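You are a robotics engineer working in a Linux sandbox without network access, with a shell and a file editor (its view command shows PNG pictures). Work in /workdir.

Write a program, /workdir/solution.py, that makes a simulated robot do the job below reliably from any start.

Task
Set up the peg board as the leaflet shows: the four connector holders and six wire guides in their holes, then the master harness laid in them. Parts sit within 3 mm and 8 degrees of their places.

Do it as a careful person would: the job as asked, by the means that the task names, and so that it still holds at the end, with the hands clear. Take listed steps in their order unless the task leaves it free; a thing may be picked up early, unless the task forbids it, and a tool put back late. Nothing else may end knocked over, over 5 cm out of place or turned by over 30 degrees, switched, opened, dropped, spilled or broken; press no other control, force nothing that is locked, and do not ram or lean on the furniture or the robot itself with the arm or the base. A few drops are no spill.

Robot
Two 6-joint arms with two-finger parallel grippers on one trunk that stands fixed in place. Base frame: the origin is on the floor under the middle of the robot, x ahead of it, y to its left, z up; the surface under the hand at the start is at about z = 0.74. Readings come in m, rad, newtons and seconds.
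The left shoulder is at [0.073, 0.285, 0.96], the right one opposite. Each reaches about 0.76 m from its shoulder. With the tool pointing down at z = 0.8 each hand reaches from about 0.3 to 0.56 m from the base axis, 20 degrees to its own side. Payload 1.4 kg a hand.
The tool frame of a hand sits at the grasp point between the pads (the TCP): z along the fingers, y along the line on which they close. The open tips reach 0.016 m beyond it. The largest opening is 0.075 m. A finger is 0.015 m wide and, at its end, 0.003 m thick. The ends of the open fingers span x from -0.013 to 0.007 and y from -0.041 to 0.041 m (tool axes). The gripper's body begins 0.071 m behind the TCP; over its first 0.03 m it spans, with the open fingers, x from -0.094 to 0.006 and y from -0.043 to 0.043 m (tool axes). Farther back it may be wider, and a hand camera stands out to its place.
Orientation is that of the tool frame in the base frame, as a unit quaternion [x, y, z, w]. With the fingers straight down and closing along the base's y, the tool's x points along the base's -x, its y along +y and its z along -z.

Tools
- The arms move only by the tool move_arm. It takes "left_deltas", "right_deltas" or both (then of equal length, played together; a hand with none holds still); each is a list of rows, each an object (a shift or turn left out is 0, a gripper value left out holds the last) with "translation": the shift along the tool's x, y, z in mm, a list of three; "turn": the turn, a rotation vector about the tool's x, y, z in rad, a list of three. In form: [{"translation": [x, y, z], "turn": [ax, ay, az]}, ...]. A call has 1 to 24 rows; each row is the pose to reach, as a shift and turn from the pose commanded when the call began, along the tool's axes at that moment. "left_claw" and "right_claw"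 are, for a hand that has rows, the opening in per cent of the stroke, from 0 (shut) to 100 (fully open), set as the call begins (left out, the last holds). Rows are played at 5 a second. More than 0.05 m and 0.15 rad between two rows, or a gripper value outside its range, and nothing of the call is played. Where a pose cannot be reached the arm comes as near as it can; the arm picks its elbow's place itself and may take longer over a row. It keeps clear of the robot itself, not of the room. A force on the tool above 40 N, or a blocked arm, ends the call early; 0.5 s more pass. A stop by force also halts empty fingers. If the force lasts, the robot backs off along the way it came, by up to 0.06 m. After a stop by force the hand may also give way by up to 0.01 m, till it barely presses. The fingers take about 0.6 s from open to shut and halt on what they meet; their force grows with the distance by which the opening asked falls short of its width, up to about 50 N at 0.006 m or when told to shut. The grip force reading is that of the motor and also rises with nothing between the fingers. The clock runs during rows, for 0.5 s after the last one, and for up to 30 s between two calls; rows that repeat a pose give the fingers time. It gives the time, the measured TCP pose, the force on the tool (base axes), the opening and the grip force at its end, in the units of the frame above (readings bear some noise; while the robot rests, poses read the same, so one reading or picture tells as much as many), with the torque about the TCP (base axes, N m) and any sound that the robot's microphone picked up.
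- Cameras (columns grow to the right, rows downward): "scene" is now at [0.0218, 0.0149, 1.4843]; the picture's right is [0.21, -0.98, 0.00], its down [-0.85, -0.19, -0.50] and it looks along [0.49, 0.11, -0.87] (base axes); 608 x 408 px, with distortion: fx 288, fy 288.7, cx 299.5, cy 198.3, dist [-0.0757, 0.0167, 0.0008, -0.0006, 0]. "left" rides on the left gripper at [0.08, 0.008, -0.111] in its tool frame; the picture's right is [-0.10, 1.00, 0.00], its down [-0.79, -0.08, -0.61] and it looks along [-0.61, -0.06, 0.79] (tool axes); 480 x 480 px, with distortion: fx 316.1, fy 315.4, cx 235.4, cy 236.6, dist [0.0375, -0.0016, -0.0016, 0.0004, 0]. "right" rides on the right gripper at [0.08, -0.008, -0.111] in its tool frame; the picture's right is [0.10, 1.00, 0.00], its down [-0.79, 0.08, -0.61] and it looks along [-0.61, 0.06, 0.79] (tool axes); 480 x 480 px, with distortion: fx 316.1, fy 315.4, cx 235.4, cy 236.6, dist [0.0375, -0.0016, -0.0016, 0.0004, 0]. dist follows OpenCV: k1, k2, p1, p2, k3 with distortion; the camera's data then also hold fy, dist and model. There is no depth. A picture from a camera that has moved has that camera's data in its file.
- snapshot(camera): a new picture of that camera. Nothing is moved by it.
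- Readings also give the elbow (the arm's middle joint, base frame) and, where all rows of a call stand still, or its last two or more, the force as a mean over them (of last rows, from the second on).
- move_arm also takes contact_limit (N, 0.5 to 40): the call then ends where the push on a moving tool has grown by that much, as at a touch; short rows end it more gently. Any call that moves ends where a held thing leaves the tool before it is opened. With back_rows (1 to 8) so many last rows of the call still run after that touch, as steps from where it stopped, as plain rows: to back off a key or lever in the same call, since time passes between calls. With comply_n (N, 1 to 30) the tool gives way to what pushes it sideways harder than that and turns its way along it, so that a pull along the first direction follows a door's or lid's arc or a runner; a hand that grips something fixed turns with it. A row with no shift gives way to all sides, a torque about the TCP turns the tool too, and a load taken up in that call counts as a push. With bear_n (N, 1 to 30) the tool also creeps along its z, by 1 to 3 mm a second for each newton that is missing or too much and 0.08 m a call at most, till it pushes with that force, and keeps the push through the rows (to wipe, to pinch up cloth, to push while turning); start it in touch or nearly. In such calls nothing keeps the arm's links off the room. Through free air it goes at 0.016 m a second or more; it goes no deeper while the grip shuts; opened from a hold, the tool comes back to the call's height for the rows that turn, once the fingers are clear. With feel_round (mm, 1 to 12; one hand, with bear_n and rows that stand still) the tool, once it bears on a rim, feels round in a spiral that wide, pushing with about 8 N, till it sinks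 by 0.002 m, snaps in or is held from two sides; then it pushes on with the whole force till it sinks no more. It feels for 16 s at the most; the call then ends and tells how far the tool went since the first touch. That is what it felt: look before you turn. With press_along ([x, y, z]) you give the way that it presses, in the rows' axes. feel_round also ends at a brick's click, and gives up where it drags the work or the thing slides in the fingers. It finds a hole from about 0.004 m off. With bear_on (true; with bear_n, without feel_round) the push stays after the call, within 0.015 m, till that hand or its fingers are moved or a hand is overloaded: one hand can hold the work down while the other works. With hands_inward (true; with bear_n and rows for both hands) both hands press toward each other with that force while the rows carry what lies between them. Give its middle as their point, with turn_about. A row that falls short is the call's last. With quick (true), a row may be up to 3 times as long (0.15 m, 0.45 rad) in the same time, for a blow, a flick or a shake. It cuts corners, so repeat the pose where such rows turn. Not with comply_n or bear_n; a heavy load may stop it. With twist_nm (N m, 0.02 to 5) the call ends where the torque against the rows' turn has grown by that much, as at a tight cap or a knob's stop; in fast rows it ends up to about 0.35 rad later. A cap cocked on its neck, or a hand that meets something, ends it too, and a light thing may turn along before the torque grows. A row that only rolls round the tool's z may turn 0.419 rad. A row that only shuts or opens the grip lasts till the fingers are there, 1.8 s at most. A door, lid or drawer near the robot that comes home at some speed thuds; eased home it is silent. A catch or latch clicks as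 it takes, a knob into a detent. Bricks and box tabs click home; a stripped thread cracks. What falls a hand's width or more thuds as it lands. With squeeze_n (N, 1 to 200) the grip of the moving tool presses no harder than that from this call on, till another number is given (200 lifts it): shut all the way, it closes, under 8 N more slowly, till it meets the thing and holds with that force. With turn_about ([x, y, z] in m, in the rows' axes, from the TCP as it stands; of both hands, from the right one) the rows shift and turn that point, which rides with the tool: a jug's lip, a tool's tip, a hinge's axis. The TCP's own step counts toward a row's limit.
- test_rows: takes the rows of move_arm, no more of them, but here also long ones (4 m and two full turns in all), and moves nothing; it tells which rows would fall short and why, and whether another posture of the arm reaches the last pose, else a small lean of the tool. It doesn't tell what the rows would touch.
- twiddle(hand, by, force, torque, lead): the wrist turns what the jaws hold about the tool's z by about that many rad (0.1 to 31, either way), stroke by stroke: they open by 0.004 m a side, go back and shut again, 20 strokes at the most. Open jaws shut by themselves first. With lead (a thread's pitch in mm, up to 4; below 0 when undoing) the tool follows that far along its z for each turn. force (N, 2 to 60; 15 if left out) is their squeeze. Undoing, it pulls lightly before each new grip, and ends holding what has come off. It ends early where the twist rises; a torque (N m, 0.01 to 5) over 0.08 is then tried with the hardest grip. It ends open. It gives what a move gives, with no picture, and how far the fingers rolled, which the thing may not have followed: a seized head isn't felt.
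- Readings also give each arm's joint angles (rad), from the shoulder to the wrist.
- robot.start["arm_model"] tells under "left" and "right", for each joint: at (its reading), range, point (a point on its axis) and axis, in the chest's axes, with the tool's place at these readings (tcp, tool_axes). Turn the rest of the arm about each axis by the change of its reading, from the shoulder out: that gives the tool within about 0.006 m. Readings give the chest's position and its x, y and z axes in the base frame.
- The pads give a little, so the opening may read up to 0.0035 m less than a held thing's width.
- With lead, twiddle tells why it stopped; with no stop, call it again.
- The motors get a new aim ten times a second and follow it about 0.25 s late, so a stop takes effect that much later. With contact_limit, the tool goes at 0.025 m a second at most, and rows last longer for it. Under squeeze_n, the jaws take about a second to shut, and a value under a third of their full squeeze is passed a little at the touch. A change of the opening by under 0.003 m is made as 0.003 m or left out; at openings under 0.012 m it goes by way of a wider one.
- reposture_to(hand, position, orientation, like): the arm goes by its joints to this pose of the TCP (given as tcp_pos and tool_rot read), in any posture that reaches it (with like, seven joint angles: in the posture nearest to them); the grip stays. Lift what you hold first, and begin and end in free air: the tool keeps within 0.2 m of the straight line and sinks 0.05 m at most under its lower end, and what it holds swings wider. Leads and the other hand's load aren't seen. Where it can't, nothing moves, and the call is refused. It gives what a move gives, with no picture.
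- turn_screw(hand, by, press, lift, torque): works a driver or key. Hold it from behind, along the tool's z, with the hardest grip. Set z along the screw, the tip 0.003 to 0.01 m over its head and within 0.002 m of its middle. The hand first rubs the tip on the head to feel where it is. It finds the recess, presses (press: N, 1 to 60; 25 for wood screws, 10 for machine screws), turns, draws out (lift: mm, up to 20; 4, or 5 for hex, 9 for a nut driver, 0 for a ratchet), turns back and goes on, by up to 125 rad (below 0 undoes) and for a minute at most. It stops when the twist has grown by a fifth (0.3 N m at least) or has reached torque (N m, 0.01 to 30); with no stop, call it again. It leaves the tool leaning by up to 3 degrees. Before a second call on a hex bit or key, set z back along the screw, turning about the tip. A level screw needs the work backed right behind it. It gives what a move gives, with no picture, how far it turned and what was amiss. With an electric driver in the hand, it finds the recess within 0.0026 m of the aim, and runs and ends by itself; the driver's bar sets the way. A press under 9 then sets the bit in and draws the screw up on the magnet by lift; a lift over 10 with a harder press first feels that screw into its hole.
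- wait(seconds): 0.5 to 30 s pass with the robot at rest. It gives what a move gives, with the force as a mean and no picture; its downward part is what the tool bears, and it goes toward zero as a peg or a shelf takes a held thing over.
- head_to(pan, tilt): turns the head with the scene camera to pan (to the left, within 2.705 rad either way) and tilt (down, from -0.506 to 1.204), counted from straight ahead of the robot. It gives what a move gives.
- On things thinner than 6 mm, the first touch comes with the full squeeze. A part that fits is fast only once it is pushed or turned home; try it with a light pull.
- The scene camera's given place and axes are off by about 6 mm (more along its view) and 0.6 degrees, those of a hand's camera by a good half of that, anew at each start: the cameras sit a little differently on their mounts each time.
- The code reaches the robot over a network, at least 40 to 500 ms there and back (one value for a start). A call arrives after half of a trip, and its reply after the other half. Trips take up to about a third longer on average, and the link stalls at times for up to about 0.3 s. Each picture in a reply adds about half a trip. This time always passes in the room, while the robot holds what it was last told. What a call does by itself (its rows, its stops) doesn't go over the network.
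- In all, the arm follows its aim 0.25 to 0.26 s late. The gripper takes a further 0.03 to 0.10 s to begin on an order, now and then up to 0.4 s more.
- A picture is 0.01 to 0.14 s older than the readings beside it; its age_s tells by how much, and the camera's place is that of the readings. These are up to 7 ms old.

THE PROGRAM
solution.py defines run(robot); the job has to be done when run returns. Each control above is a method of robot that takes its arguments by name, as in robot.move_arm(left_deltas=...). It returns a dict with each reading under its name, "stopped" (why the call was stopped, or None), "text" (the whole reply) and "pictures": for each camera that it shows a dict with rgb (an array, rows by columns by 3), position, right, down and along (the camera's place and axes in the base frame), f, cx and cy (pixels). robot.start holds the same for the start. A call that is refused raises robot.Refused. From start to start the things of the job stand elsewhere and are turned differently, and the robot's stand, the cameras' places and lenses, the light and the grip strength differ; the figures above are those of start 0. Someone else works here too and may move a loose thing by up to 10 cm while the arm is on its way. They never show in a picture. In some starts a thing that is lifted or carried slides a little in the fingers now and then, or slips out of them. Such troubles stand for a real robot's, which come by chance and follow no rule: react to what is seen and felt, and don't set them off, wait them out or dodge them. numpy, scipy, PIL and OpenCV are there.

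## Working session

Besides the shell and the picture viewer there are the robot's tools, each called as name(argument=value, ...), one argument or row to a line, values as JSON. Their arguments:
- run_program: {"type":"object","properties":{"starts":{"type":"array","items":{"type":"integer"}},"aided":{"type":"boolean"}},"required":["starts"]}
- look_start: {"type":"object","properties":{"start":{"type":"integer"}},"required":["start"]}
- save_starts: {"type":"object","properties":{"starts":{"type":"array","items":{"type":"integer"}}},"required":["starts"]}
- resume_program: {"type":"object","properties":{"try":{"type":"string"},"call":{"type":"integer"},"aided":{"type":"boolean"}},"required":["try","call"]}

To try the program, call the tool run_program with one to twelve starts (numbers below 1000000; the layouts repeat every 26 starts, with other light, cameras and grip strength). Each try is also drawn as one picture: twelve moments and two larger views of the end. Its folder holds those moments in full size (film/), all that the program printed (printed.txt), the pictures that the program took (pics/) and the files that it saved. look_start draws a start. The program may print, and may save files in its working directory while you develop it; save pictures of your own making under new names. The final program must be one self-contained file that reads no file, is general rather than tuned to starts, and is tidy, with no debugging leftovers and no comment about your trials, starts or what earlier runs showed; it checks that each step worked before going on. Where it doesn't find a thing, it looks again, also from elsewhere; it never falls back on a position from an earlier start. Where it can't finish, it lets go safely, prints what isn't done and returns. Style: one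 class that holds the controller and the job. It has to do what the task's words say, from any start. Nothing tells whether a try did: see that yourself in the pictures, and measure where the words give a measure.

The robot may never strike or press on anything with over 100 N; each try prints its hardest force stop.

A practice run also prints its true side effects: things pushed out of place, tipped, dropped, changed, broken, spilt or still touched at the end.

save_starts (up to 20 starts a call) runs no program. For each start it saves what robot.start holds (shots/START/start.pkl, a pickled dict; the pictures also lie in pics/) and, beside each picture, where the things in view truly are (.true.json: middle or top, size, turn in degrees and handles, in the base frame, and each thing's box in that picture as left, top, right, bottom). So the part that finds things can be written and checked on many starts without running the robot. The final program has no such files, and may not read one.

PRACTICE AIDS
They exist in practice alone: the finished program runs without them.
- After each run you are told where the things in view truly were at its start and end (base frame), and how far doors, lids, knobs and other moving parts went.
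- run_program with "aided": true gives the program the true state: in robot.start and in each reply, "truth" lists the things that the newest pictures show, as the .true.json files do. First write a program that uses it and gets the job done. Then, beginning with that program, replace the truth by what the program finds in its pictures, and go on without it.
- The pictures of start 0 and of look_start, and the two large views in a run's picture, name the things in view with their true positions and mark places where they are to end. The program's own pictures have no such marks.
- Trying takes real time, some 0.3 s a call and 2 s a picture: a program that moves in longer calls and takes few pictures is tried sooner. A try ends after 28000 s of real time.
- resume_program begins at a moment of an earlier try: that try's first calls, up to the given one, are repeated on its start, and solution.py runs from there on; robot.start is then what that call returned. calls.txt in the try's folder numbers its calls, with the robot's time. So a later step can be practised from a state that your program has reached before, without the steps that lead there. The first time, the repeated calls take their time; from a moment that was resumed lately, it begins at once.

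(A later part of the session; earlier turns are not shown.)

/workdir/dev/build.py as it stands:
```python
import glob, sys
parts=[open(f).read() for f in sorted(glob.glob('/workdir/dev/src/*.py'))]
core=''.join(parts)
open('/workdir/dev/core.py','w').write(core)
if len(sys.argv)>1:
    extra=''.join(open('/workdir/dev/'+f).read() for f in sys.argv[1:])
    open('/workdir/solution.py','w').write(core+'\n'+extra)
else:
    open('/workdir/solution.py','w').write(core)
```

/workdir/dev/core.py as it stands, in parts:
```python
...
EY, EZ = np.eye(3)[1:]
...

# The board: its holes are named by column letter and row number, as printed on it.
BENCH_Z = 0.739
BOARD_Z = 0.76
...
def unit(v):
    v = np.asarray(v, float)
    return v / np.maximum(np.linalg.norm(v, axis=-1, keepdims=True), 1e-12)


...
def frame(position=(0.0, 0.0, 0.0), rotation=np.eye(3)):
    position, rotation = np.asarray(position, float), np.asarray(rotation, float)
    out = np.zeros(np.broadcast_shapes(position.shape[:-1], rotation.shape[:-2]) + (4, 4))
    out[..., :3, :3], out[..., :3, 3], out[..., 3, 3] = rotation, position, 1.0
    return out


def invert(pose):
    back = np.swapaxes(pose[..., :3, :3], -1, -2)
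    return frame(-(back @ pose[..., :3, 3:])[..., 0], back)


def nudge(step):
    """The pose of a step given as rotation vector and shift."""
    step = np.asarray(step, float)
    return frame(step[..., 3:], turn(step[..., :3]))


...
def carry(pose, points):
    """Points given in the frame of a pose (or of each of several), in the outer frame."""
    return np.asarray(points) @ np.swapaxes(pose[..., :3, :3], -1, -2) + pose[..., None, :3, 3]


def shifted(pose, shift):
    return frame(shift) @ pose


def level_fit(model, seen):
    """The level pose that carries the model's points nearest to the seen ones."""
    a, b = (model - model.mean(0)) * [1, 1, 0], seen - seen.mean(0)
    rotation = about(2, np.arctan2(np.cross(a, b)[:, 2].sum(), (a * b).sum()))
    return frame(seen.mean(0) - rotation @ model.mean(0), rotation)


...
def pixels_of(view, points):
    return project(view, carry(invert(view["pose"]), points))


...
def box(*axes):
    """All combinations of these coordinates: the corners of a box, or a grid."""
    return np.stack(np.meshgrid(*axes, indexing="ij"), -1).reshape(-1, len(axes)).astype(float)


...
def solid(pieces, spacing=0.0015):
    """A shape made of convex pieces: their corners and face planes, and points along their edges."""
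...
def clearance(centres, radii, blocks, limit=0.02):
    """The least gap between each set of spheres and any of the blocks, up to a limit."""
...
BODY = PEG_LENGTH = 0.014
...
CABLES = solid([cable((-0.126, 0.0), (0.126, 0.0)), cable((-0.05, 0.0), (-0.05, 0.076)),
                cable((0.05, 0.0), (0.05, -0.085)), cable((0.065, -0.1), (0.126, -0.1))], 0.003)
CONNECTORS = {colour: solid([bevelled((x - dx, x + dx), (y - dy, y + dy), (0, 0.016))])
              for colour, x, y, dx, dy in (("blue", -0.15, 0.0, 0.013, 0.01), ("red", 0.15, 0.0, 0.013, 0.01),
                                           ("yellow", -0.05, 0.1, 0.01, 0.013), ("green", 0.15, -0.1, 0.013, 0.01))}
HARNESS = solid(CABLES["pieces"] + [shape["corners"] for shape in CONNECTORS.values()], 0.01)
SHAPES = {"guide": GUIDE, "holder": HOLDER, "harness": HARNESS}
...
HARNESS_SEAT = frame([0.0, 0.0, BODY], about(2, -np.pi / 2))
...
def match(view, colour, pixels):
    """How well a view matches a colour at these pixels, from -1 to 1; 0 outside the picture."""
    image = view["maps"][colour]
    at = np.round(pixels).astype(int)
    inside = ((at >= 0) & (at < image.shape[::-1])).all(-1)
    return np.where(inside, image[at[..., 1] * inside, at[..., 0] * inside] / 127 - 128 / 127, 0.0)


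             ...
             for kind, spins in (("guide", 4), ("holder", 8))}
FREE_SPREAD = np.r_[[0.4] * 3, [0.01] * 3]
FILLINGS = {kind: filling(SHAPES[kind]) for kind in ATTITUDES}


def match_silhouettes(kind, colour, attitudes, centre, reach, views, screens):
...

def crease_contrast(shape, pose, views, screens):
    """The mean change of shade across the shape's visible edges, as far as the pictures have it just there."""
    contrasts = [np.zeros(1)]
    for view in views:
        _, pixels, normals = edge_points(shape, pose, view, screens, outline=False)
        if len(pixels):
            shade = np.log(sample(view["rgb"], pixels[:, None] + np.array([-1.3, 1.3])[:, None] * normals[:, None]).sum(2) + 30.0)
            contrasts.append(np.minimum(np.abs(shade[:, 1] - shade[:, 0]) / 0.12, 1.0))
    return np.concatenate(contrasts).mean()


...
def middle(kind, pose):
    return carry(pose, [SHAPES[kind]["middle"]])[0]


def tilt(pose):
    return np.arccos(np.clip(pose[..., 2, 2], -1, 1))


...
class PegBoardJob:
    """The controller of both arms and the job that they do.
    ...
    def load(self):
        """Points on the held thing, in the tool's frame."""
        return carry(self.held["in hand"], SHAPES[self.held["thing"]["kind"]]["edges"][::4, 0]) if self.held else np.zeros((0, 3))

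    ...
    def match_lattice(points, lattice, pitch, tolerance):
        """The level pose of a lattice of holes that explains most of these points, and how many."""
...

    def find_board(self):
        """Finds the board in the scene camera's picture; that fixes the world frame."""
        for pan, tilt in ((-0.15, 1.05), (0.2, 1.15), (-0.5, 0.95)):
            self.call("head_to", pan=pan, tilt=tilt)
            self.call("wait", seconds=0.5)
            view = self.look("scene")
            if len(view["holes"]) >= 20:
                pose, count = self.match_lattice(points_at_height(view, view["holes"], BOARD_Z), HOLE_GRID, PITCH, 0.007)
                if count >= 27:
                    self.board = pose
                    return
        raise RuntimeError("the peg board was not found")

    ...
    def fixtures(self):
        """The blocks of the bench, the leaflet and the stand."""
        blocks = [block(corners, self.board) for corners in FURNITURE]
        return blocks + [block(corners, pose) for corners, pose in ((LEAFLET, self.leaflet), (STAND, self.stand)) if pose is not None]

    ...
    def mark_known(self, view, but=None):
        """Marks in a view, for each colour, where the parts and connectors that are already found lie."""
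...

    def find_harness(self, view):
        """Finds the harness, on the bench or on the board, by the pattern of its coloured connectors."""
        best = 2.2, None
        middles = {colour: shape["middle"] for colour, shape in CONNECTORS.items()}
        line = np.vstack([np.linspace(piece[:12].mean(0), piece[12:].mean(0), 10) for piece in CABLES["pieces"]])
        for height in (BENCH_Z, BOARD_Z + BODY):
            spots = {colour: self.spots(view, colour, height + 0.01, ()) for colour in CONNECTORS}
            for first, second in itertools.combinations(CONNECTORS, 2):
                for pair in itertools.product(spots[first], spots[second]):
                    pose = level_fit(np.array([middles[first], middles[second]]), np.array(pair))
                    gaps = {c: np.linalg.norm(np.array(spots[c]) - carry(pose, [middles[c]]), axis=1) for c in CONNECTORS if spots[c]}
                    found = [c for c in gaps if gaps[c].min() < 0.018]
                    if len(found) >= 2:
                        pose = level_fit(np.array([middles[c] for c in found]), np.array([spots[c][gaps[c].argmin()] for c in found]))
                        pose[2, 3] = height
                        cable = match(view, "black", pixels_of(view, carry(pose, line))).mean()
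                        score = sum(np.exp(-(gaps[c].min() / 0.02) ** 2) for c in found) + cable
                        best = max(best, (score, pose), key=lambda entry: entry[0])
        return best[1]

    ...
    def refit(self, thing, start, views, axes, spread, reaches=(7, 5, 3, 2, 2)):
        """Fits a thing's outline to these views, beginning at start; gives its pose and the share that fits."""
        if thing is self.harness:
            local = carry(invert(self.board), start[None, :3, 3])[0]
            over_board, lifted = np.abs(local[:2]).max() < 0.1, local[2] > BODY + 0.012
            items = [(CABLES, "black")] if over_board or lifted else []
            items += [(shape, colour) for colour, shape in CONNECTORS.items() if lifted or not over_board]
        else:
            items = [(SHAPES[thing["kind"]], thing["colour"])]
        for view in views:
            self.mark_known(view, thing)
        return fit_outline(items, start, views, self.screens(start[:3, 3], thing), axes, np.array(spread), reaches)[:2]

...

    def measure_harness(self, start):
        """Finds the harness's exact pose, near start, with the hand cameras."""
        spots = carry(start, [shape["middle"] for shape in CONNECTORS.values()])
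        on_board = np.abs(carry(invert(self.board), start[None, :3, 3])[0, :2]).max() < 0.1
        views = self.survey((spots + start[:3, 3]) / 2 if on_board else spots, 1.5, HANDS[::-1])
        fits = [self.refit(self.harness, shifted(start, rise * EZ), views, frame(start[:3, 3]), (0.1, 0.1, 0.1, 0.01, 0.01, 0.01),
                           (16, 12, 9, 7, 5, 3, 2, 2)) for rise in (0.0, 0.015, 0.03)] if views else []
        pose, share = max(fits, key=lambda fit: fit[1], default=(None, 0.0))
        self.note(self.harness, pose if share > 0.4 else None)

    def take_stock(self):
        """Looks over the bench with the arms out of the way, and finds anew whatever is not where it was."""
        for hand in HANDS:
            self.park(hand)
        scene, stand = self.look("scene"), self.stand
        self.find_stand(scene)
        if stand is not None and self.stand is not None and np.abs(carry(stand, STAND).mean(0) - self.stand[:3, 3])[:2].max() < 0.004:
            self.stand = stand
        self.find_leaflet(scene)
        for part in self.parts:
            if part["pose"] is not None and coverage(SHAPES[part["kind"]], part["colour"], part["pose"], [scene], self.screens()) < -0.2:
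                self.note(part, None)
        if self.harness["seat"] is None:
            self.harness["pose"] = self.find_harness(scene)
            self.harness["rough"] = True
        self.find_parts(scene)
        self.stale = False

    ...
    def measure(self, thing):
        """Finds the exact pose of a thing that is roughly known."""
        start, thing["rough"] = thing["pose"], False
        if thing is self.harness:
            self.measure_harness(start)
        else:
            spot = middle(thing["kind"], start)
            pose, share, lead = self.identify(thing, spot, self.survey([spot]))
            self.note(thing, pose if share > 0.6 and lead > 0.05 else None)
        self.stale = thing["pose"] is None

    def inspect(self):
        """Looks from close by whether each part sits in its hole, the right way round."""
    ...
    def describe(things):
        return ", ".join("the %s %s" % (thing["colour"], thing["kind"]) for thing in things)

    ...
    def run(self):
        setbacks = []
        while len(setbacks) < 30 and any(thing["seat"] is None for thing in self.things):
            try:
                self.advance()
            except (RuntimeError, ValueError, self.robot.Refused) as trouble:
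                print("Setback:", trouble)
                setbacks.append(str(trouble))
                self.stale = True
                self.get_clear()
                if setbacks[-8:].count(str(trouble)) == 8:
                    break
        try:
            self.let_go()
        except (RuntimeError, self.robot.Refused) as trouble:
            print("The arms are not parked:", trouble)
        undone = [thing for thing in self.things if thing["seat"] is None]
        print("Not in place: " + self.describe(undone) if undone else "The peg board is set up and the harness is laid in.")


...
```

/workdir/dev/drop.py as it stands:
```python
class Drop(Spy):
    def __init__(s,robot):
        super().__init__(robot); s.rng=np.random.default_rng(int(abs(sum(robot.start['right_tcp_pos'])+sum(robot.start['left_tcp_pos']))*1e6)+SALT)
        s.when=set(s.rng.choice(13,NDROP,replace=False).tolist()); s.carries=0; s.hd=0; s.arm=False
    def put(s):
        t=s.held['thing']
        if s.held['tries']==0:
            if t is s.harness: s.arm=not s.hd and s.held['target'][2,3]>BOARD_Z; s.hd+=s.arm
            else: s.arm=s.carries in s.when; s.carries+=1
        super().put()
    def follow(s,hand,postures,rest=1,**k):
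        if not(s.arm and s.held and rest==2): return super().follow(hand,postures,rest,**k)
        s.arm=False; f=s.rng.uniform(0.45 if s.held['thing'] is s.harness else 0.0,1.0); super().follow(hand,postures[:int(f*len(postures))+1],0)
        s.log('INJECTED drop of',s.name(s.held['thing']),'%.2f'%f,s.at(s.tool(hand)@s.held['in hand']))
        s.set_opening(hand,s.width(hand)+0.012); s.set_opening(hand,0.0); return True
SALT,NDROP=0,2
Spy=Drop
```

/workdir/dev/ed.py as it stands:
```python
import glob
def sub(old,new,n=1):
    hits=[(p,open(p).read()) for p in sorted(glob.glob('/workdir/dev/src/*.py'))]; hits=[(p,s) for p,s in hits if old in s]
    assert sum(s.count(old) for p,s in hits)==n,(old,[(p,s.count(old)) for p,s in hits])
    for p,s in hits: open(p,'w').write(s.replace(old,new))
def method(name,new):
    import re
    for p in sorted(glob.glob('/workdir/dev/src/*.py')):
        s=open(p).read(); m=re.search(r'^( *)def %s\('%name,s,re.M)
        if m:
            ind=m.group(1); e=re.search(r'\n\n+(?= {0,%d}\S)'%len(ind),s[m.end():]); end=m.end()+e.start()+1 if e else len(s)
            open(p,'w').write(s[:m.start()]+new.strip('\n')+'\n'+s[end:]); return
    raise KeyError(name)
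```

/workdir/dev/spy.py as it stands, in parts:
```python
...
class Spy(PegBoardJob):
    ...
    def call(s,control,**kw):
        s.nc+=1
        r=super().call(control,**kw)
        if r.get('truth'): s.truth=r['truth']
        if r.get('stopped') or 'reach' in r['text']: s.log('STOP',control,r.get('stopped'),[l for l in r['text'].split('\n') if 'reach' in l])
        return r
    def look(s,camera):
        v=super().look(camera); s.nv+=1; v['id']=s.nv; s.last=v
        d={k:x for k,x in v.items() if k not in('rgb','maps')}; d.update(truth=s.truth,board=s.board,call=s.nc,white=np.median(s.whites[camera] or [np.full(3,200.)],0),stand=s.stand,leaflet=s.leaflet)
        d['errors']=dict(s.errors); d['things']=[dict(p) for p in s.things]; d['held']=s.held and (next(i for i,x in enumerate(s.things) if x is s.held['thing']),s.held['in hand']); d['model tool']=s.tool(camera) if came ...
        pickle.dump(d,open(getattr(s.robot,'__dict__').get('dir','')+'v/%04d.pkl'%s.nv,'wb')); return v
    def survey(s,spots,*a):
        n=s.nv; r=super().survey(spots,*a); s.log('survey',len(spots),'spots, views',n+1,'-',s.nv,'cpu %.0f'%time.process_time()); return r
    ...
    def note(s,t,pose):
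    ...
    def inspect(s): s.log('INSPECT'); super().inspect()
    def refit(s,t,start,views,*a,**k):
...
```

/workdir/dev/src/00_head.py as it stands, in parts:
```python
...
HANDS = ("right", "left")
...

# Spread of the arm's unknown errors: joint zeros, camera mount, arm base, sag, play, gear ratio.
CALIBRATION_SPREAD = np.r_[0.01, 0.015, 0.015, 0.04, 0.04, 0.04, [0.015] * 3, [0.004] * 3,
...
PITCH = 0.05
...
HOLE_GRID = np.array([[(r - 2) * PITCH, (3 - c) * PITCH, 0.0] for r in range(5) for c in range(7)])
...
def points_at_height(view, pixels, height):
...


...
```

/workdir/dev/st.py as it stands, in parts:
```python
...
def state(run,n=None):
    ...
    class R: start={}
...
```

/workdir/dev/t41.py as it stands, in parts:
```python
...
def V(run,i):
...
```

View /tmp/a.png

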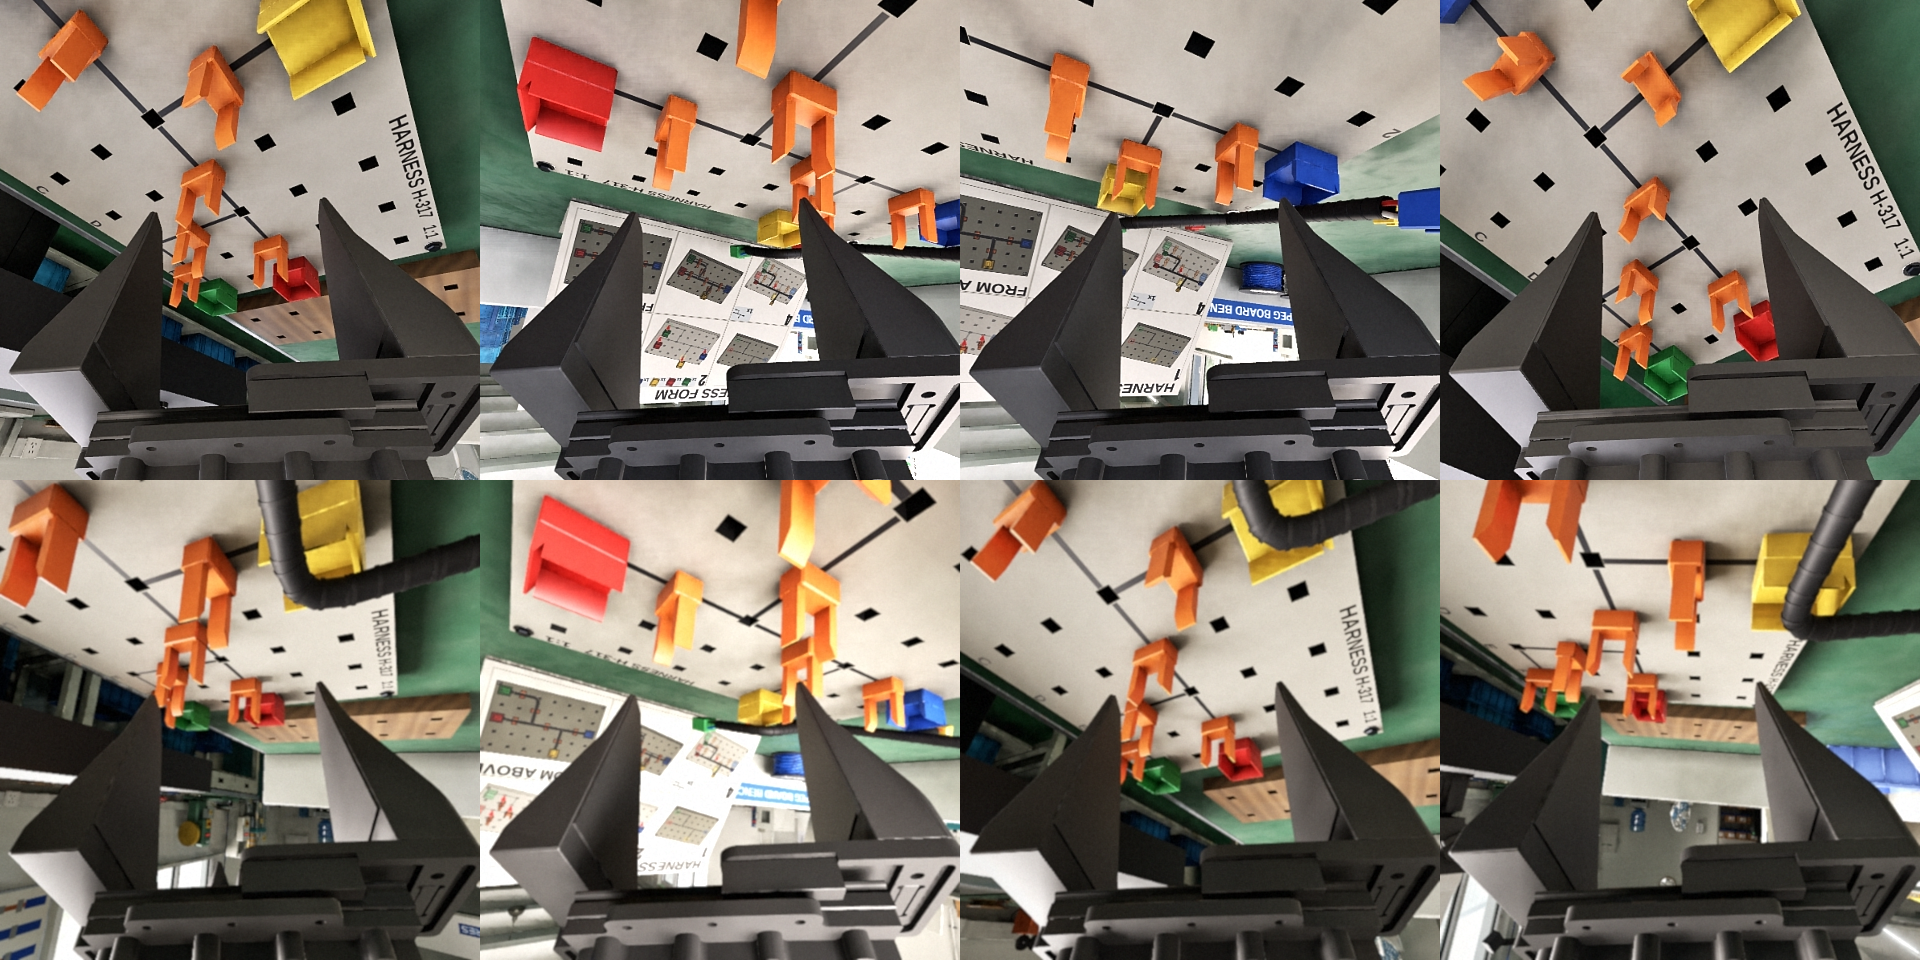

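```bash
cd /workdir/dev; export OMP_NUM_THREADS=1 OPENBLAS_NUM_THREADS=1; cp -r src src_old5
grep -l "master harness has slipped" ../runs/01*/log.txt; grep -h "TROUBLE" ../runs/01[5-9]*/log.txt | sed 's/^\[[0-9 ]*\]//' | sort | uniq -c | sort -rn | head -20; tail -3 ../runs/020_start31/log.txt | cut -c1-150; for d in ../runs/019*; do tail -1 $d/log.txt | cut -c1-40; done
python3 - <<'E'
from ed import *
sub('''        self.stale = thing["pose"] is None

''','''        if thing["pose"] is None:
            raise RuntimeError("%s is not where it seemed to be" % self.describe([thing]))

''')
sub('''        while len(setbacks) < 30 and any(thing["seat"] is None for thing in self.things):''',
'''        while len(setbacks) < MOST_SETBACKS and self.state["clock"] < MOST_SECONDS and any(thing["seat"] is None for thing in self.things):''')
sub('''# The board: its holes''','''# The job is given up after so many setbacks or seconds.
MOST_SETBACKS = 30
MOST_SECONDS = 6000

# The board: its holes''')
sub('''HARNESS = solid(CABLES["pieces"]''','''CABLE_LINE = np.vstack([np.linspace(piece[:12].mean(0), piece[12:].mean(0), 10) for piece in CABLES["pieces"]])
HARNESS = solid(CABLES["pieces"]''')
sub('''def crease_contrast(''','''def fit_connectors(start, sightings, spread):
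    """Moves the harness from start till its connectors lie on the nearest sight lines; gives its pose and the gaps left.

    A sighting is a connector's middle on the harness, a camera's place, and the places where that sees the connector's colour.
    """
    step = np.zeros(6)
    for scale in (0.03, 0.02, 0.012, 0.008, 0.006, 0.006):
        poses, gaps = start @ nudge(step + np.vstack([np.zeros(6), 1e-5 * np.eye(6)])), []
        normal, pull = np.diag(spread ** -2.0), -step / spread ** 2
        for point, eye, spots in sightings:
            misses = np.cross(unit(spots - eye), carry(poses, [point]) - eye)
            misses = misses[:, np.linalg.norm(misses[0], axis=1).argmin()]
            gaps.append(np.linalg.norm(misses[0]))
            slope = (misses[1:] - misses[0]) / 1e-5
            weighted = slope / (0.003 * (1 + (gaps[-1] / scale) ** 2)) ** 2
            normal, pull = normal + weighted @ slope.T, pull - weighted @ misses[0]
        step = step + np.linalg.solve(normal, pull)
    return start @ nudge(step), np.array(gaps)


def crease_contrast(''')
sub('''FREE_SPREAD = np.r_[[0.4] * 3, [0.01] * 3]
''','''FREE_SPREAD = np.r_[[0.4] * 3, [0.01] * 3]
FLAT_SPREAD = np.array([1e-6, 1e-6, 0.3, 0.05, 0.05, 1e-6])
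PROPPED_SPREAD = np.array([0.25, 0.15, 0.3, 0.05, 0.05, 0.015])
''')
method('find_harness','''
    def sightings(self, views):
        """Where these views show the connectors' colours, both beside the known parts and merged with them."""
        found = []
        for view in views:
            self.mark_known(view, self.harness)
            for colour, shape in CONNECTORS.items():
                spots = self.spots(view, colour) + self.spots(view, colour, known=())
                found += [(shape["middle"], view["pose"][:3, 3], np.unique(spots, axis=0))] if spots else []
        return found

    def find_harness(self, view):
        """Finds the harness, flat on the bench or propped up, by its cables and the pattern of its coloured connectors.

        The holders make the same pattern, so a connector that is seen where its holder stands counts for little.
        """
        best, sightings = (2.3, None), self.sightings([view])
        for (first, _, spots), (second, _, others) in itertools.combinations(sightings, 2):
            for pair in itertools.product(spots, others):
                if abs(np.linalg.norm(pair[0] - pair[1]) - np.linalg.norm(first - second)) > 0.045:
                    continue
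                start = level_fit(np.array([first, second]), np.array(pair))
                for height, spread, handicap in ((BENCH_Z, FLAT_SPREAD, 0.0), (BOARD_Z + BODY + 0.01, PROPPED_SPREAD, 0.5)):
                    pose, gaps = fit_connectors(shifted(start, (height - start[2, 3]) * EZ), sightings, spread)
                    held = sum(match(view, "known " + colour, pixels_of(view, carry(pose, [shape["middle"]])))[0] > 0
                               for colour, shape in CONNECTORS.items())
                    cable = match(view, "black", pixels_of(view, carry(pose, CABLE_LINE))).mean()
                    score = np.exp(-(gaps / 0.012) ** 2).sum() - 0.5 * held + 2 * cable - handicap
                    best = max(best, (score, pose), key=lambda entry: entry[0])
        return best[1]
''')
E
python3 build.py spy.py drop.py
cat > t51.py <<'E'
from t41 import *
import core,re,sys
from multiprocessing import Pool
def scenes(run):
    out=[]
    for f in sorted(glob.glob(f'/workdir/runs/{run}/v/*.pkl')):
        v=pickle.load(open(f,'rb'))
        if v['camera']=='scene' and v['board'] is not None and v['stand'] is not None: out.append(int(f[-8:-4]))
    return out
def W(j):
    bc=j.board[:3,3]; return j.board@frame(-np.array([round((bc[0]+0.02)/0.05)*0.05-0.02,round((bc[1]-0.025)/0.05)*0.05+0.025,0.761]))
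def scores(j,view):
    res=[]; sightings=j.sightings([view])
    for (first, _, spots), (second, _, others) in itertools.combinations(sightings, 2):
        for pair in itertools.product(spots, others):
            if abs(np.linalg.norm(pair[0] - pair[1]) - np.linalg.norm(first - second)) > 0.045: continue
            start = level_fit(np.array([first, second]), np.array(pair))
            for height, spread, handicap in ((BENCH_Z, FLAT_SPREAD, 0.0), (BOARD_Z + BODY + 0.01, PROPPED_SPREAD, 0.5)):
                pose, gaps = fit_connectors(shifted(start, (height - start[2, 3]) * EZ), sightings, spread)
                held = sum(match(view, "known " + colour, pixels_of(view, carry(pose, [shape["middle"]])))[0] > 0 for colour, shape in CONNECTORS.items())
                cable = match(view, "black", pixels_of(view, carry(pose, CABLE_LINE))).mean()
                g=np.exp(-(gaps / 0.012) ** 2).sum()
                res.append((g-0.5*held+2*cable-handicap,g,held,cable,handicap,pose))
    return sorted(res,key=lambda r:-r[0])
def ev(run):
    out=[]; last=None
    for i in scenes(run):
        j,_=state(run,i); v=V(run,i); x=[x for x in v['truth'] if 'harness' in x['name']]
        if not x: continue
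        x=x[0]
        if x['centre']==last: continue
        last=x['centre']; t=time.time(); R=scores(j,v); t=time.time()-t
        err=lambda p:(middle('harness',invert(W(j))@p)-x['centre'])*1000
        b=R[0]; w=[r for r in R if np.linalg.norm(err(r[5])[:2])>40]
        out.append('%s v%d best %.2f (g%.1f h%d c%.2f p%.1f) err %s tilt %.0f/%d | wrong %s %.1fs'%(run,i,*b[:5],err(b[5]).round().astype(int).tolist(),np.degrees(tilt(b[5])),x['tilt'],w and '%.2f (g%.1f h%d c%.2f p%.1f)'%w[0][:5],t))
    return out
if __name__=='__main__':
    runs=[r.split('/')[-1] for p in sys.argv[1:] for r in sorted(glob.glob('/workdir/runs/'+p+'*'))]
    with Pool(2) as P:
        for o in P.imap(ev,runs): print('\n'.join(o))
E
python3 t51.py 020 019
```

```text
     75  TROUBLE RuntimeError('no way was found for the orange guide')
     10  TROUBLE Trouble('the orange guide is not where it was')
      7  TROUBLE Trouble('no way was found for the orange guide')
      4  TROUBLE RuntimeError('the red holder is not where it was')
      4  TROUBLE RuntimeError('the peg does not go into its hole')
      3  TROUBLE Trouble('the guide has slid in the fingers')
      2  TROUBLE RuntimeError('the right arm was stopped')
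      2  TROUBLE RuntimeError('the right arm was stopped on its way')
      1  TROUBLE RuntimeError('the yellow holder is not where it was')
      1  TROUBLE RuntimeError('the left arm was stopped')
      1  TROUBLE RuntimeError('the holder has slid in the fingers')
      1  TROUBLE RuntimeError('no way was found for the green holder, the orange guide')
[1046 2271] stock done; missing ['orange7'] True True
[1046 2271] TROUBLE RuntimeError('no way was found for the orange guide')
[1048 2278] END cpu 110 [0, 1, 2, 3, 9, 4, 5, None, 6, 8, None]
[702 1240] END cpu 68 [0, 1, 2, 3, 4, 6,
[658 1137] END cpu 92 [0, 1, 2, 3, 9, 5,
[553 1049] END cpu 59 [0, 1, 2, 3, 9, 6,
[730 1119] END cpu 71 [0, 1, 2, 3, 5, 7,
[727 1276] END cpu 97 [0, 1, 2, 3, 4, 5,
[612 1235] END cpu 67 [0, 1, 2, 3, 4, 7,
[577 1021] END cpu 57 [0, 1, 2, 3, 5, 6,
[706 1151] END cpu 92 [0, 1, 2, 3, 8, 5,
[626 1032] END cpu 59 [0, 1, 2, 3, 6, 4,
[714 1216] END cpu 91 [0, 1, 2, 3, 9, 5,
[743 1318] END cpu 81 [0, 1, 2, 3, 5, 6,
[535 848] END cpu 57 [0, 1, 2, 3, 5, 7, 
020_start27 v20 best 5.74 (g3.9 h0 c0.90 p0.0) err [-2, -2, 0] tilt 0/0 | wrong -0.95 (g1.0 h0 c-0.97 p0.0) 0.1s
020_start27 v158 best 4.94 (g3.8 h0 c0.80 p0.5) err [-10, -2, 14] tilt 3/0 | wrong -0.11 (g3.9 h4 c-0.76 p0.5) 0.1s
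020_start29 v21 best 5.48 (g3.9 h0 c0.78 p0.0) err [-4, -2, 0] tilt 0/0 | wrong 0.68 (g1.9 h0 c-0.62 p0.0) 0.1s
020_start29 v158 best 1.74 (g3.8 h4 c0.20 p0.5) err [-14, 2, 18] tilt 4/0 | wrong [] 0.0s
020_start30 v21 best 5.68 (g3.9 h0 c0.89 p0.0) err [-5, -3, 0] tilt 0/0 | wrong 0.28 (g2.0 h0 c-0.86 p0.0) 0.1s
020_start30 v148 best 4.68 (g4.0 h0 c0.61 p0.5) err [-6, -4, 4] tilt 21/19 | wrong 0.21 (g2.0 h0 c-0.90 p0.0) 0.1s
020_start31 v20 best 5.63 (g4.0 h0 c0.83 p0.0) err [-2, -2, 0] tilt 0/0 | wrong 0.17 (g1.9 h0 c-0.89 p0.0) 0.1s
020_start33 v20 best 5.67 (g4.0 h0 c0.85 p0.0) err [-3, -4, 0] tilt 0/0 | wrong -0.03 (g1.6 h0 c-0.81 p0.0) 0.1s
020_start33 v176 best 5.23 (g4.0 h0 c0.88 p0.5) err [-12, -8, 19] tilt 12/9 | wrong -0.17 (g4.0 h4 c-0.82 p0.5) 0.1s
020_start34 v21 best 5.62 (g3.8 h0 c0.93 p0.0) err [-3, -2, 0] tilt 0/0 | wrong 0.84 (g1.8 h0 c-0.48 p0.0) 0.1s
020_start34 v152 best 1.08 (g3.9 h4 c-0.16 p0.5) err [-15, 1, 16] tilt 4/0 | wrong [] 0.0s
020_start36 v21 best 5.68 (g3.8 h0 c0.94 p0.0) err [-2, 0, 0] tilt 0/0 | wrong 0.16 (g2.0 h0 c-0.67 p0.5) 0.1s
020_start36 v145 best 1.02 (g3.8 h4 c-0.14 p0.5) err [-13, -5, 10] tilt 8/0 | wrong [] 0.0s
020_start37 v20 best 5.23 (g3.9 h0 c0.64 p0.0) err [-4, -4, 0] tilt 0/0 | wrong 0.10 (g1.3 h0 c-0.61 p0.0) 0.1s
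020_start37 v165 best 3.97 (g3.9 h0 c0.31 p0.5) err [-8, -6, 10] tilt 19/21 | wrong 0.42 (g1.9 h0 c-0.76 p0.0) 0.1s
020_start40 v21 best 5.61 (g3.9 h0 c0.85 p0.0) err [-3, -3, 0] tilt 0/0 | wrong 0.05 (g2.0 h0 c-0.72 p0.5) 0.0s
020_start40 v159 best 5.12 (g3.9 h0 c0.85 p0.5) err [-10, -4, 15] tilt 2/0 | wrong -0.26 (g3.9 h4 c-0.85 p0.5) 0.1s
020_start43 v21 best 5.74 (g3.7 h0 c1.00 p0.0) err [-4, -3, 0] tilt 0/0 | wrong [] 0.0s
020_start43 v139 best 5.25 (g3.4 h0 c0.95 p0.0) err [8, 1, -21] tilt 0/0 | wrong -0.04 (g3.8 h4 c-0.67 p0.5) 0.1s
019_start12 v21 best 5.75 (g4.0 h0 c0.90 p0.0) err [-5, -3, 0] tilt 0/0 | wrong 0.47 (g2.0 h0 c-0.51 p0.5) 0.1s
019_start13 v21 best 5.28 (g4.0 h0 c0.65 p0.0) err [-2, -3, 0] tilt 0/0 | wrong 0.03 (g2.0 h0 c-0.73 p0.5) 0.1s
019_start14 v20 best 5.57 (g3.9 h0 c0.83 p0.0) err [-1, -3, 0] tilt 0/0 | wrong 0.18 (g2.0 h0 c-0.66 p0.5) 0.0s
019_start15 v20 best 5.43 (g4.0 h0 c0.72 p0.0) err [-3, -2, 0] tilt 0/0 | wrong 0.16 (g1.9 h0 c-0.87 p0.0) 0.1s
019_start16 v21 best 5.46 (g3.9 h0 c0.76 p0.0) err [-4, -3, 0] tilt 0/0 | wrong 0.39 (g2.0 h0 c-0.80 p0.0) 0.1s
019_start17 v21 best 5.42 (g3.9 h0 c0.78 p0.0) err [0, -2, 0] tilt 0/0 | wrong 2.08 (g2.0 h0 c0.29 p0.5) 0.0s
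019_start18 v21 best 5.71 (g3.9 h0 c0.89 p0.0) err [-4, -1, 0] tilt 0/0 | wrong [] 0.0s
019_start18 v120 best 5.71 (g3.9 h0 c0.88 p0.0) err [-2, -2, 0] tilt 0/0 | wrong -0.14 (g2.1 h1 c-0.62 p0.5) 0.1s
019_start19 v20 best 5.67 (g3.7 h0 c0.99 p0.0) err [-2, -4, 0] tilt 0/0 | wrong [] 0.1s
019_start2 v21 best 5.73 (g3.9 h0 c0.90 p0.0) err [-6, -3, 0] tilt 0/0 | wrong 0.34 (g2.0 h0 c-0.58 p0.5) 0.1s
019_start26 v19 best 5.76 (g4.0 h0 c0.90 p0.0) err [-4, -3, 0] tilt 0/0 | wrong 1.53 (g2.0 h0 c-0.21 p0.0) 0.1s
019_start6 v21 best 5.63 (g4.0 h0 c0.84 p0.0) err [-2, -3, 0] tilt 0/0 | wrong [] 0.0s
019_start9 v21 best 5.63 (g3.9 h0 c0.85 p0.0) err [-3, -3, 0] tilt 0/0 | wrong 0.43 (g2.0 h0 c-0.79 p0.0) 0.1s
```

```bash
cd /workdir/dev; export OMP_NUM_THREADS=1 OPENBLAS_NUM_THREADS=1
python3 - <<'E'
from ed import *
sub('''        best, sightings = (2.3, None), self.sightings([view])''','''        best, sightings = (1.2, None), self.sightings([view])
        rests = (BENCH_Z, FLAT_SPREAD, 0.0), (BOARD_Z + BODY, FLAT_SPREAD, 0.2), (BOARD_Z + BODY + 0.005, PROPPED_SPREAD, 0.4)''')
sub('''in ((BENCH_Z, FLAT_SPREAD, 0.0), (BOARD_Z + BODY + 0.01, PROPPED_SPREAD, 0.5)):''','''in rests:''')
sub('''        """Finds the harness, flat on the bench or propped up, by its cables and the pattern of its coloured connectors.''',
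    '''        """Finds the harness, on the bench, on the board or propped up, by its cables and the pattern of its connectors.''')
method('measure_harness','''
    def measure_harness(self, start):
        """Finds the harness's exact pose, near start, with the hand cameras."""
        spots = carry(start, [shape["middle"] for shape in CONNECTORS.values()])
        on_holders = np.linalg.norm((start - self.board)[:2, 3]) < 0.03
        views = self.survey((spots + start[:3, 3]) / 2 if on_holders else spots, 1.5 if tilt(start) < 0.01 else 2.2, HANDS[::-1])
        starts = [shifted(start, rise * EZ) for rise in ((0.0, 0.015, 0.03, -0.012) if on_holders else (0.0,))]
        starts.append(fit_connectors(start, self.sightings(views), PROPPED_SPREAD)[0])
        fits = [self.refit(self.harness, pose, views, frame(pose[:3, 3]), (0.1, 0.1, 0.1, 0.01, 0.01, 0.01), (16, 12, 9, 7, 5, 3, 2, 2))
                for pose in starts if views]
        fits = [(pose, share) for pose, share in fits if share > 0.4 and clearance(carry(pose, CABLE_LINE), 0.002, self.fixtures()[:2]) > 0]
        self.note(self.harness, max(fits, key=lambda fit: fit[1])[0] if fits else None)
''')
sub('''            local = carry(invert(self.board), start[None, :3, 3])[0]
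            over_board, lifted = np.abs(local[:2]).max() < 0.1, local[2] > BODY + 0.012
            items = [(CABLES, "black")] if over_board or lifted else []
            items += [(shape, colour) for colour, shape in CONNECTORS.items() if lifted or not over_board]
''','''            in_holders = np.linalg.norm((start - self.board)[:2, 3]) < 0.03 and start[2, 3] < BOARD_Z + BODY + 0.012
            items = [(CABLES, "black")] if start[2, 3] > BENCH_Z + 0.01 else []
            items += [(shape, colour) for colour, shape in CONNECTORS.items() if not in_holders]
''')
method('find_board','''
    def overview(self, head):
        """A picture of the bench from the scene camera, with the head at this pan and tilt."""
        self.call("head_to", pan=head[0], tilt=head[1])
        self.call("wait", seconds=0.5)
        return self.look("scene")

    def find_board(self):
        """Finds the board in the scene camera's picture; that fixes the world frame."""
        for view in map(self.overview, HEAD_POSES):
            if len(view["holes"]) >= 20:
                pose, count = self.match_lattice(points_at_height(view, view["holes"], BOARD_Z), HOLE_GRID, PITCH, 0.007)
                if count >= 27:
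                    self.board = pose
                    return
        raise RuntimeError("the peg board was not found")
''')
sub('''# Spread of the arm's unknown errors''','''# The head's pan and tilt for a picture of the bench, and those from which it looks again.
HEAD_POSES = ((-0.15, 1.05), (0.3, 1.1), (-0.5, 0.95))

# Spread of the arm's unknown errors''')
sub('''        scene, stand = self.look("scene"), self.stand
''','''        scene, stand = self.overview(HEAD_POSES[0]), self.stand
''')
sub('''            self.harness["pose"] = self.find_harness(scene)
            self.harness["rough"] = True
''','''            poses = map(self.find_harness, itertools.chain([scene], map(self.overview, HEAD_POSES[1:])))
            self.harness.update(pose=next((pose for pose in poses if pose is not None), None), rough=True)
''')
E
python3 build.py spy.py drop.py; python3 lint.py | grep -E "undefined|globals"
sed -i 's/in ((BENCH_Z, FLAT_SPREAD, 0.0), (BOARD_Z + BODY + 0.01, PROPPED_SPREAD, 0.5)):/in (BENCH_Z, FLAT_SPREAD, 0.0), (BOARD_Z + BODY, FLAT_SPREAD, 0.2), (BOARD_Z + BODY + 0.005, PROPPED_SPREAD, 0.4):/' t51.py
python3 t51.py 020 018 017 | grep -v -E " v(19|20|21|22) best 5"
```

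```text
unused globals ['filling', 'run', 'spins']
undefined attrs set() unused attrs {'run', '__init__'}
020_start27 v158 best 5.11 (g3.7 h0 c0.80 p0.2) err [-11, -3, 14] tilt 0/0 | wrong 0.31 (g3.8 h4 c-0.66 p0.2) 0.1s
020_start29 v158 best 2.14 (g3.8 h4 c0.35 p0.4) err [-13, 1, 16] tilt 4/0 | wrong [] 0.1s
020_start30 v148 best 4.84 (g3.9 h0 c0.65 p0.4) err [-4, -3, 0] tilt 21/19 | wrong 0.21 (g2.0 h0 c-0.90 p0.0) 0.1s
020_start33 v176 best 5.31 (g4.0 h0 c0.86 p0.4) err [-11, -7, 17] tilt 12/9 | wrong -0.06 (g3.9 h4 c-0.88 p0.2) 0.1s
020_start34 v152 best 1.37 (g3.5 h4 c0.03 p0.2) err [-7, -3, 0] tilt 0/0 | wrong [] 0.1s
020_start36 v145 best 1.30 (g3.3 h4 c0.12 p0.2) err [-10, -3, 0] tilt 0/0 | wrong [] 0.1s
020_start37 v165 best 3.98 (g3.8 h0 c0.28 p0.4) err [-6, -5, 7] tilt 19/21 | wrong 0.42 (g1.9 h0 c-0.76 p0.0) 0.1s
020_start40 v159 best 5.24 (g3.9 h0 c0.85 p0.4) err [-9, -4, 12] tilt 2/0 | wrong -0.10 (g3.9 h4 c-0.92 p0.2) 0.1s
020_start43 v139 best 5.31 (g3.9 h0 c0.89 p0.4) err [-8, -4, 8] tilt 3/0 | wrong 0.26 (g3.8 h4 c-0.66 p0.2) 0.1s
018_start7 v21 best 4.92 (g3.9 h0 c0.50 p0.0) err [-2, -3, 0] tilt 0/0 | wrong 0.08 (g2.0 h0 c-0.75 p0.4) 0.1s
```

```bash
cd /workdir/dev; export OMP_NUM_THREADS=1 OPENBLAS_NUM_THREADS=1
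python3 - <<'E'
from ed import *
method('sightings','''
    def sightings(self, views):
        """Where these views show the connectors' colours beside the known parts."""
        found = []
        for view in views:
            self.mark_known(view, self.harness)
            spots = [(shape["middle"], self.spots(view, colour)) for colour, shape in CONNECTORS.items()]
            found += [(point, view["pose"][:3, 3], np.array(places)) for point, places in spots if places]
        return found
''')
method('find_harness','''
    def find_harness(self, view):
        """Finds the harness by its cables: over its holders, or wherever the pattern of its connectors shows."""
        sightings, span = self.sightings([view]), np.linspace(-0.024, 0.024, 13)
        steps = box((0.0,), (0.0,), np.linspace(-0.2, 0.2, 17), span, span, (0.0,))
        poses, scores = list(self.board @ HARNESS_SEAT @ nudge(steps)), list(2 - np.linalg.norm(steps * [0, 0, 2, 15, 15, 0], axis=1))
        for (first, _, spots), (second, _, others) in itertools.combinations(sightings, 2):
            for pair in itertools.product(spots, others):
                if abs(np.linalg.norm(pair[0] - pair[1]) - np.linalg.norm(first - second)) < 0.045:
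                    start = level_fit(np.array([first, second]), np.array(pair))
                    for height, spread, handicap in ((BENCH_Z, FLAT_SPREAD, 0.0), (BOARD_Z + BODY, PROPPED_SPREAD, 0.5)):
                        pose, gaps = fit_connectors(shifted(start, (height - start[2, 3]) * EZ), sightings, spread)
                        poses.append(pose)
                        scores.append(np.exp(-(gaps / 0.012) ** 2).sum() - handicap)
        scores = scores + 2 * match(view, "black", pixels_of(view, carry(np.array(poses), CABLE_LINE))).mean(1)
        return poses[scores.argmax()] if scores.max() > 1.8 else None
''')
sub('''        starts = [shifted(start, rise * EZ) for rise in ((0.0, 0.015, 0.03, -0.012) if on_holders else (0.0,))]
        starts.append(fit_connectors(start, self.sightings(views), PROPPED_SPREAD)[0])
''','''        starts = [start, fit_connectors(start, self.sightings(views), PROPPED_SPREAD)[0]]
        if on_holders:
            to_head = unit(self.robot.start["pictures"]["scene"]["position"] - start[:3, 3])
            starts += [shifted(start, rise * way) for rise in (0.015, 0.03) for way in (EZ, to_head)]
''')
E
python3 build.py spy.py drop.py; python3 lint.py | grep -E "undefined|globals"
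python3 - <<'E'
import re
s=open('t51.py').read()
a=s.index('def scores'); b=s.index('def ev')
s=s[:a]+'''import inspect,textwrap
src=textwrap.dedent(inspect.getsource(PegBoardJob.find_harness)).replace("return poses[scores.argmax()] if scores.max() > 1.8 else None","return poses,scores")
exec(src)
def scores(j,view):
    P,S=find_harness(j,view); return [(S[k],0,0,0,0,P[k]) for k in np.argsort(-S)]
'''+s[b:]
s=s.replace("w=[r for r in R if np.linalg.norm(err(r[5])[:2])>40]","w=[next((r for r in R if np.linalg.norm(err(r[5])[:2])>40),R[-1])]").replace(" (g%.1f h%d c%.2f p%.1f)","").replace("*b[:5]","b[0]").replace("w[0][:5]","w[0][0]")
open('t51.py','w').write(s)
E
python3 t51.py 020 019 018 017 | grep -v -E " v(19|20|21|22) best 5.*wrong (0|-|1.[0-5])"
```

```text
unused globals ['filling', 'run', 'spins']
undefined attrs set() unused attrs {'__init__', 'run'}
020_start27 v158 best 4.98 err [-7, -2, 8] tilt 2/0 | wrong 0.95 0.0s
020_start29 v158 best 3.09 err [-2, 1, 0] tilt 0/0 | wrong -0.46 0.0s
020_start30 v148 best 4.73 err [-3, -2, -2] tilt 20/19 | wrong 0.33 0.0s
020_start33 v176 best 5.22 err [-9, -6, 14] tilt 12/9 | wrong 0.26 0.0s
020_start34 v152 best 2.30 err [5, 1, 0] tilt 0/0 | wrong -0.52 0.0s
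020_start36 v145 best 2.78 err [4, 2, 0] tilt 0/0 | wrong -0.40 0.0s
020_start37 v165 best 3.78 err [-5, -4, 4] tilt 19/21 | wrong 0.46 0.0s
020_start40 v159 best 4.98 err [-8, -5, 9] tilt 1/0 | wrong 0.59 0.0s
020_start43 v139 best 5.25 err [8, 1, -21] tilt 0/0 | wrong 0.75 0.0s
019_start15 v20 best 5.43 err [-3, -2, 0] tilt 0/0 | wrong 1.72 0.0s
019_start17 v21 best 5.42 err [0, -2, 0] tilt 0/0 | wrong 2.05 0.0s
019_start18 v120 best 5.71 err [-2, -2, 0] tilt 0/0 | wrong 0.25 0.0s
018_start4 v20 best 5.51 err [-4, -1, 0] tilt 0/0 | wrong 1.76 0.0s
018_start7 v21 best 4.92 err [-2, -3, 0] tilt 0/0 | wrong 1.70 0.0s
```

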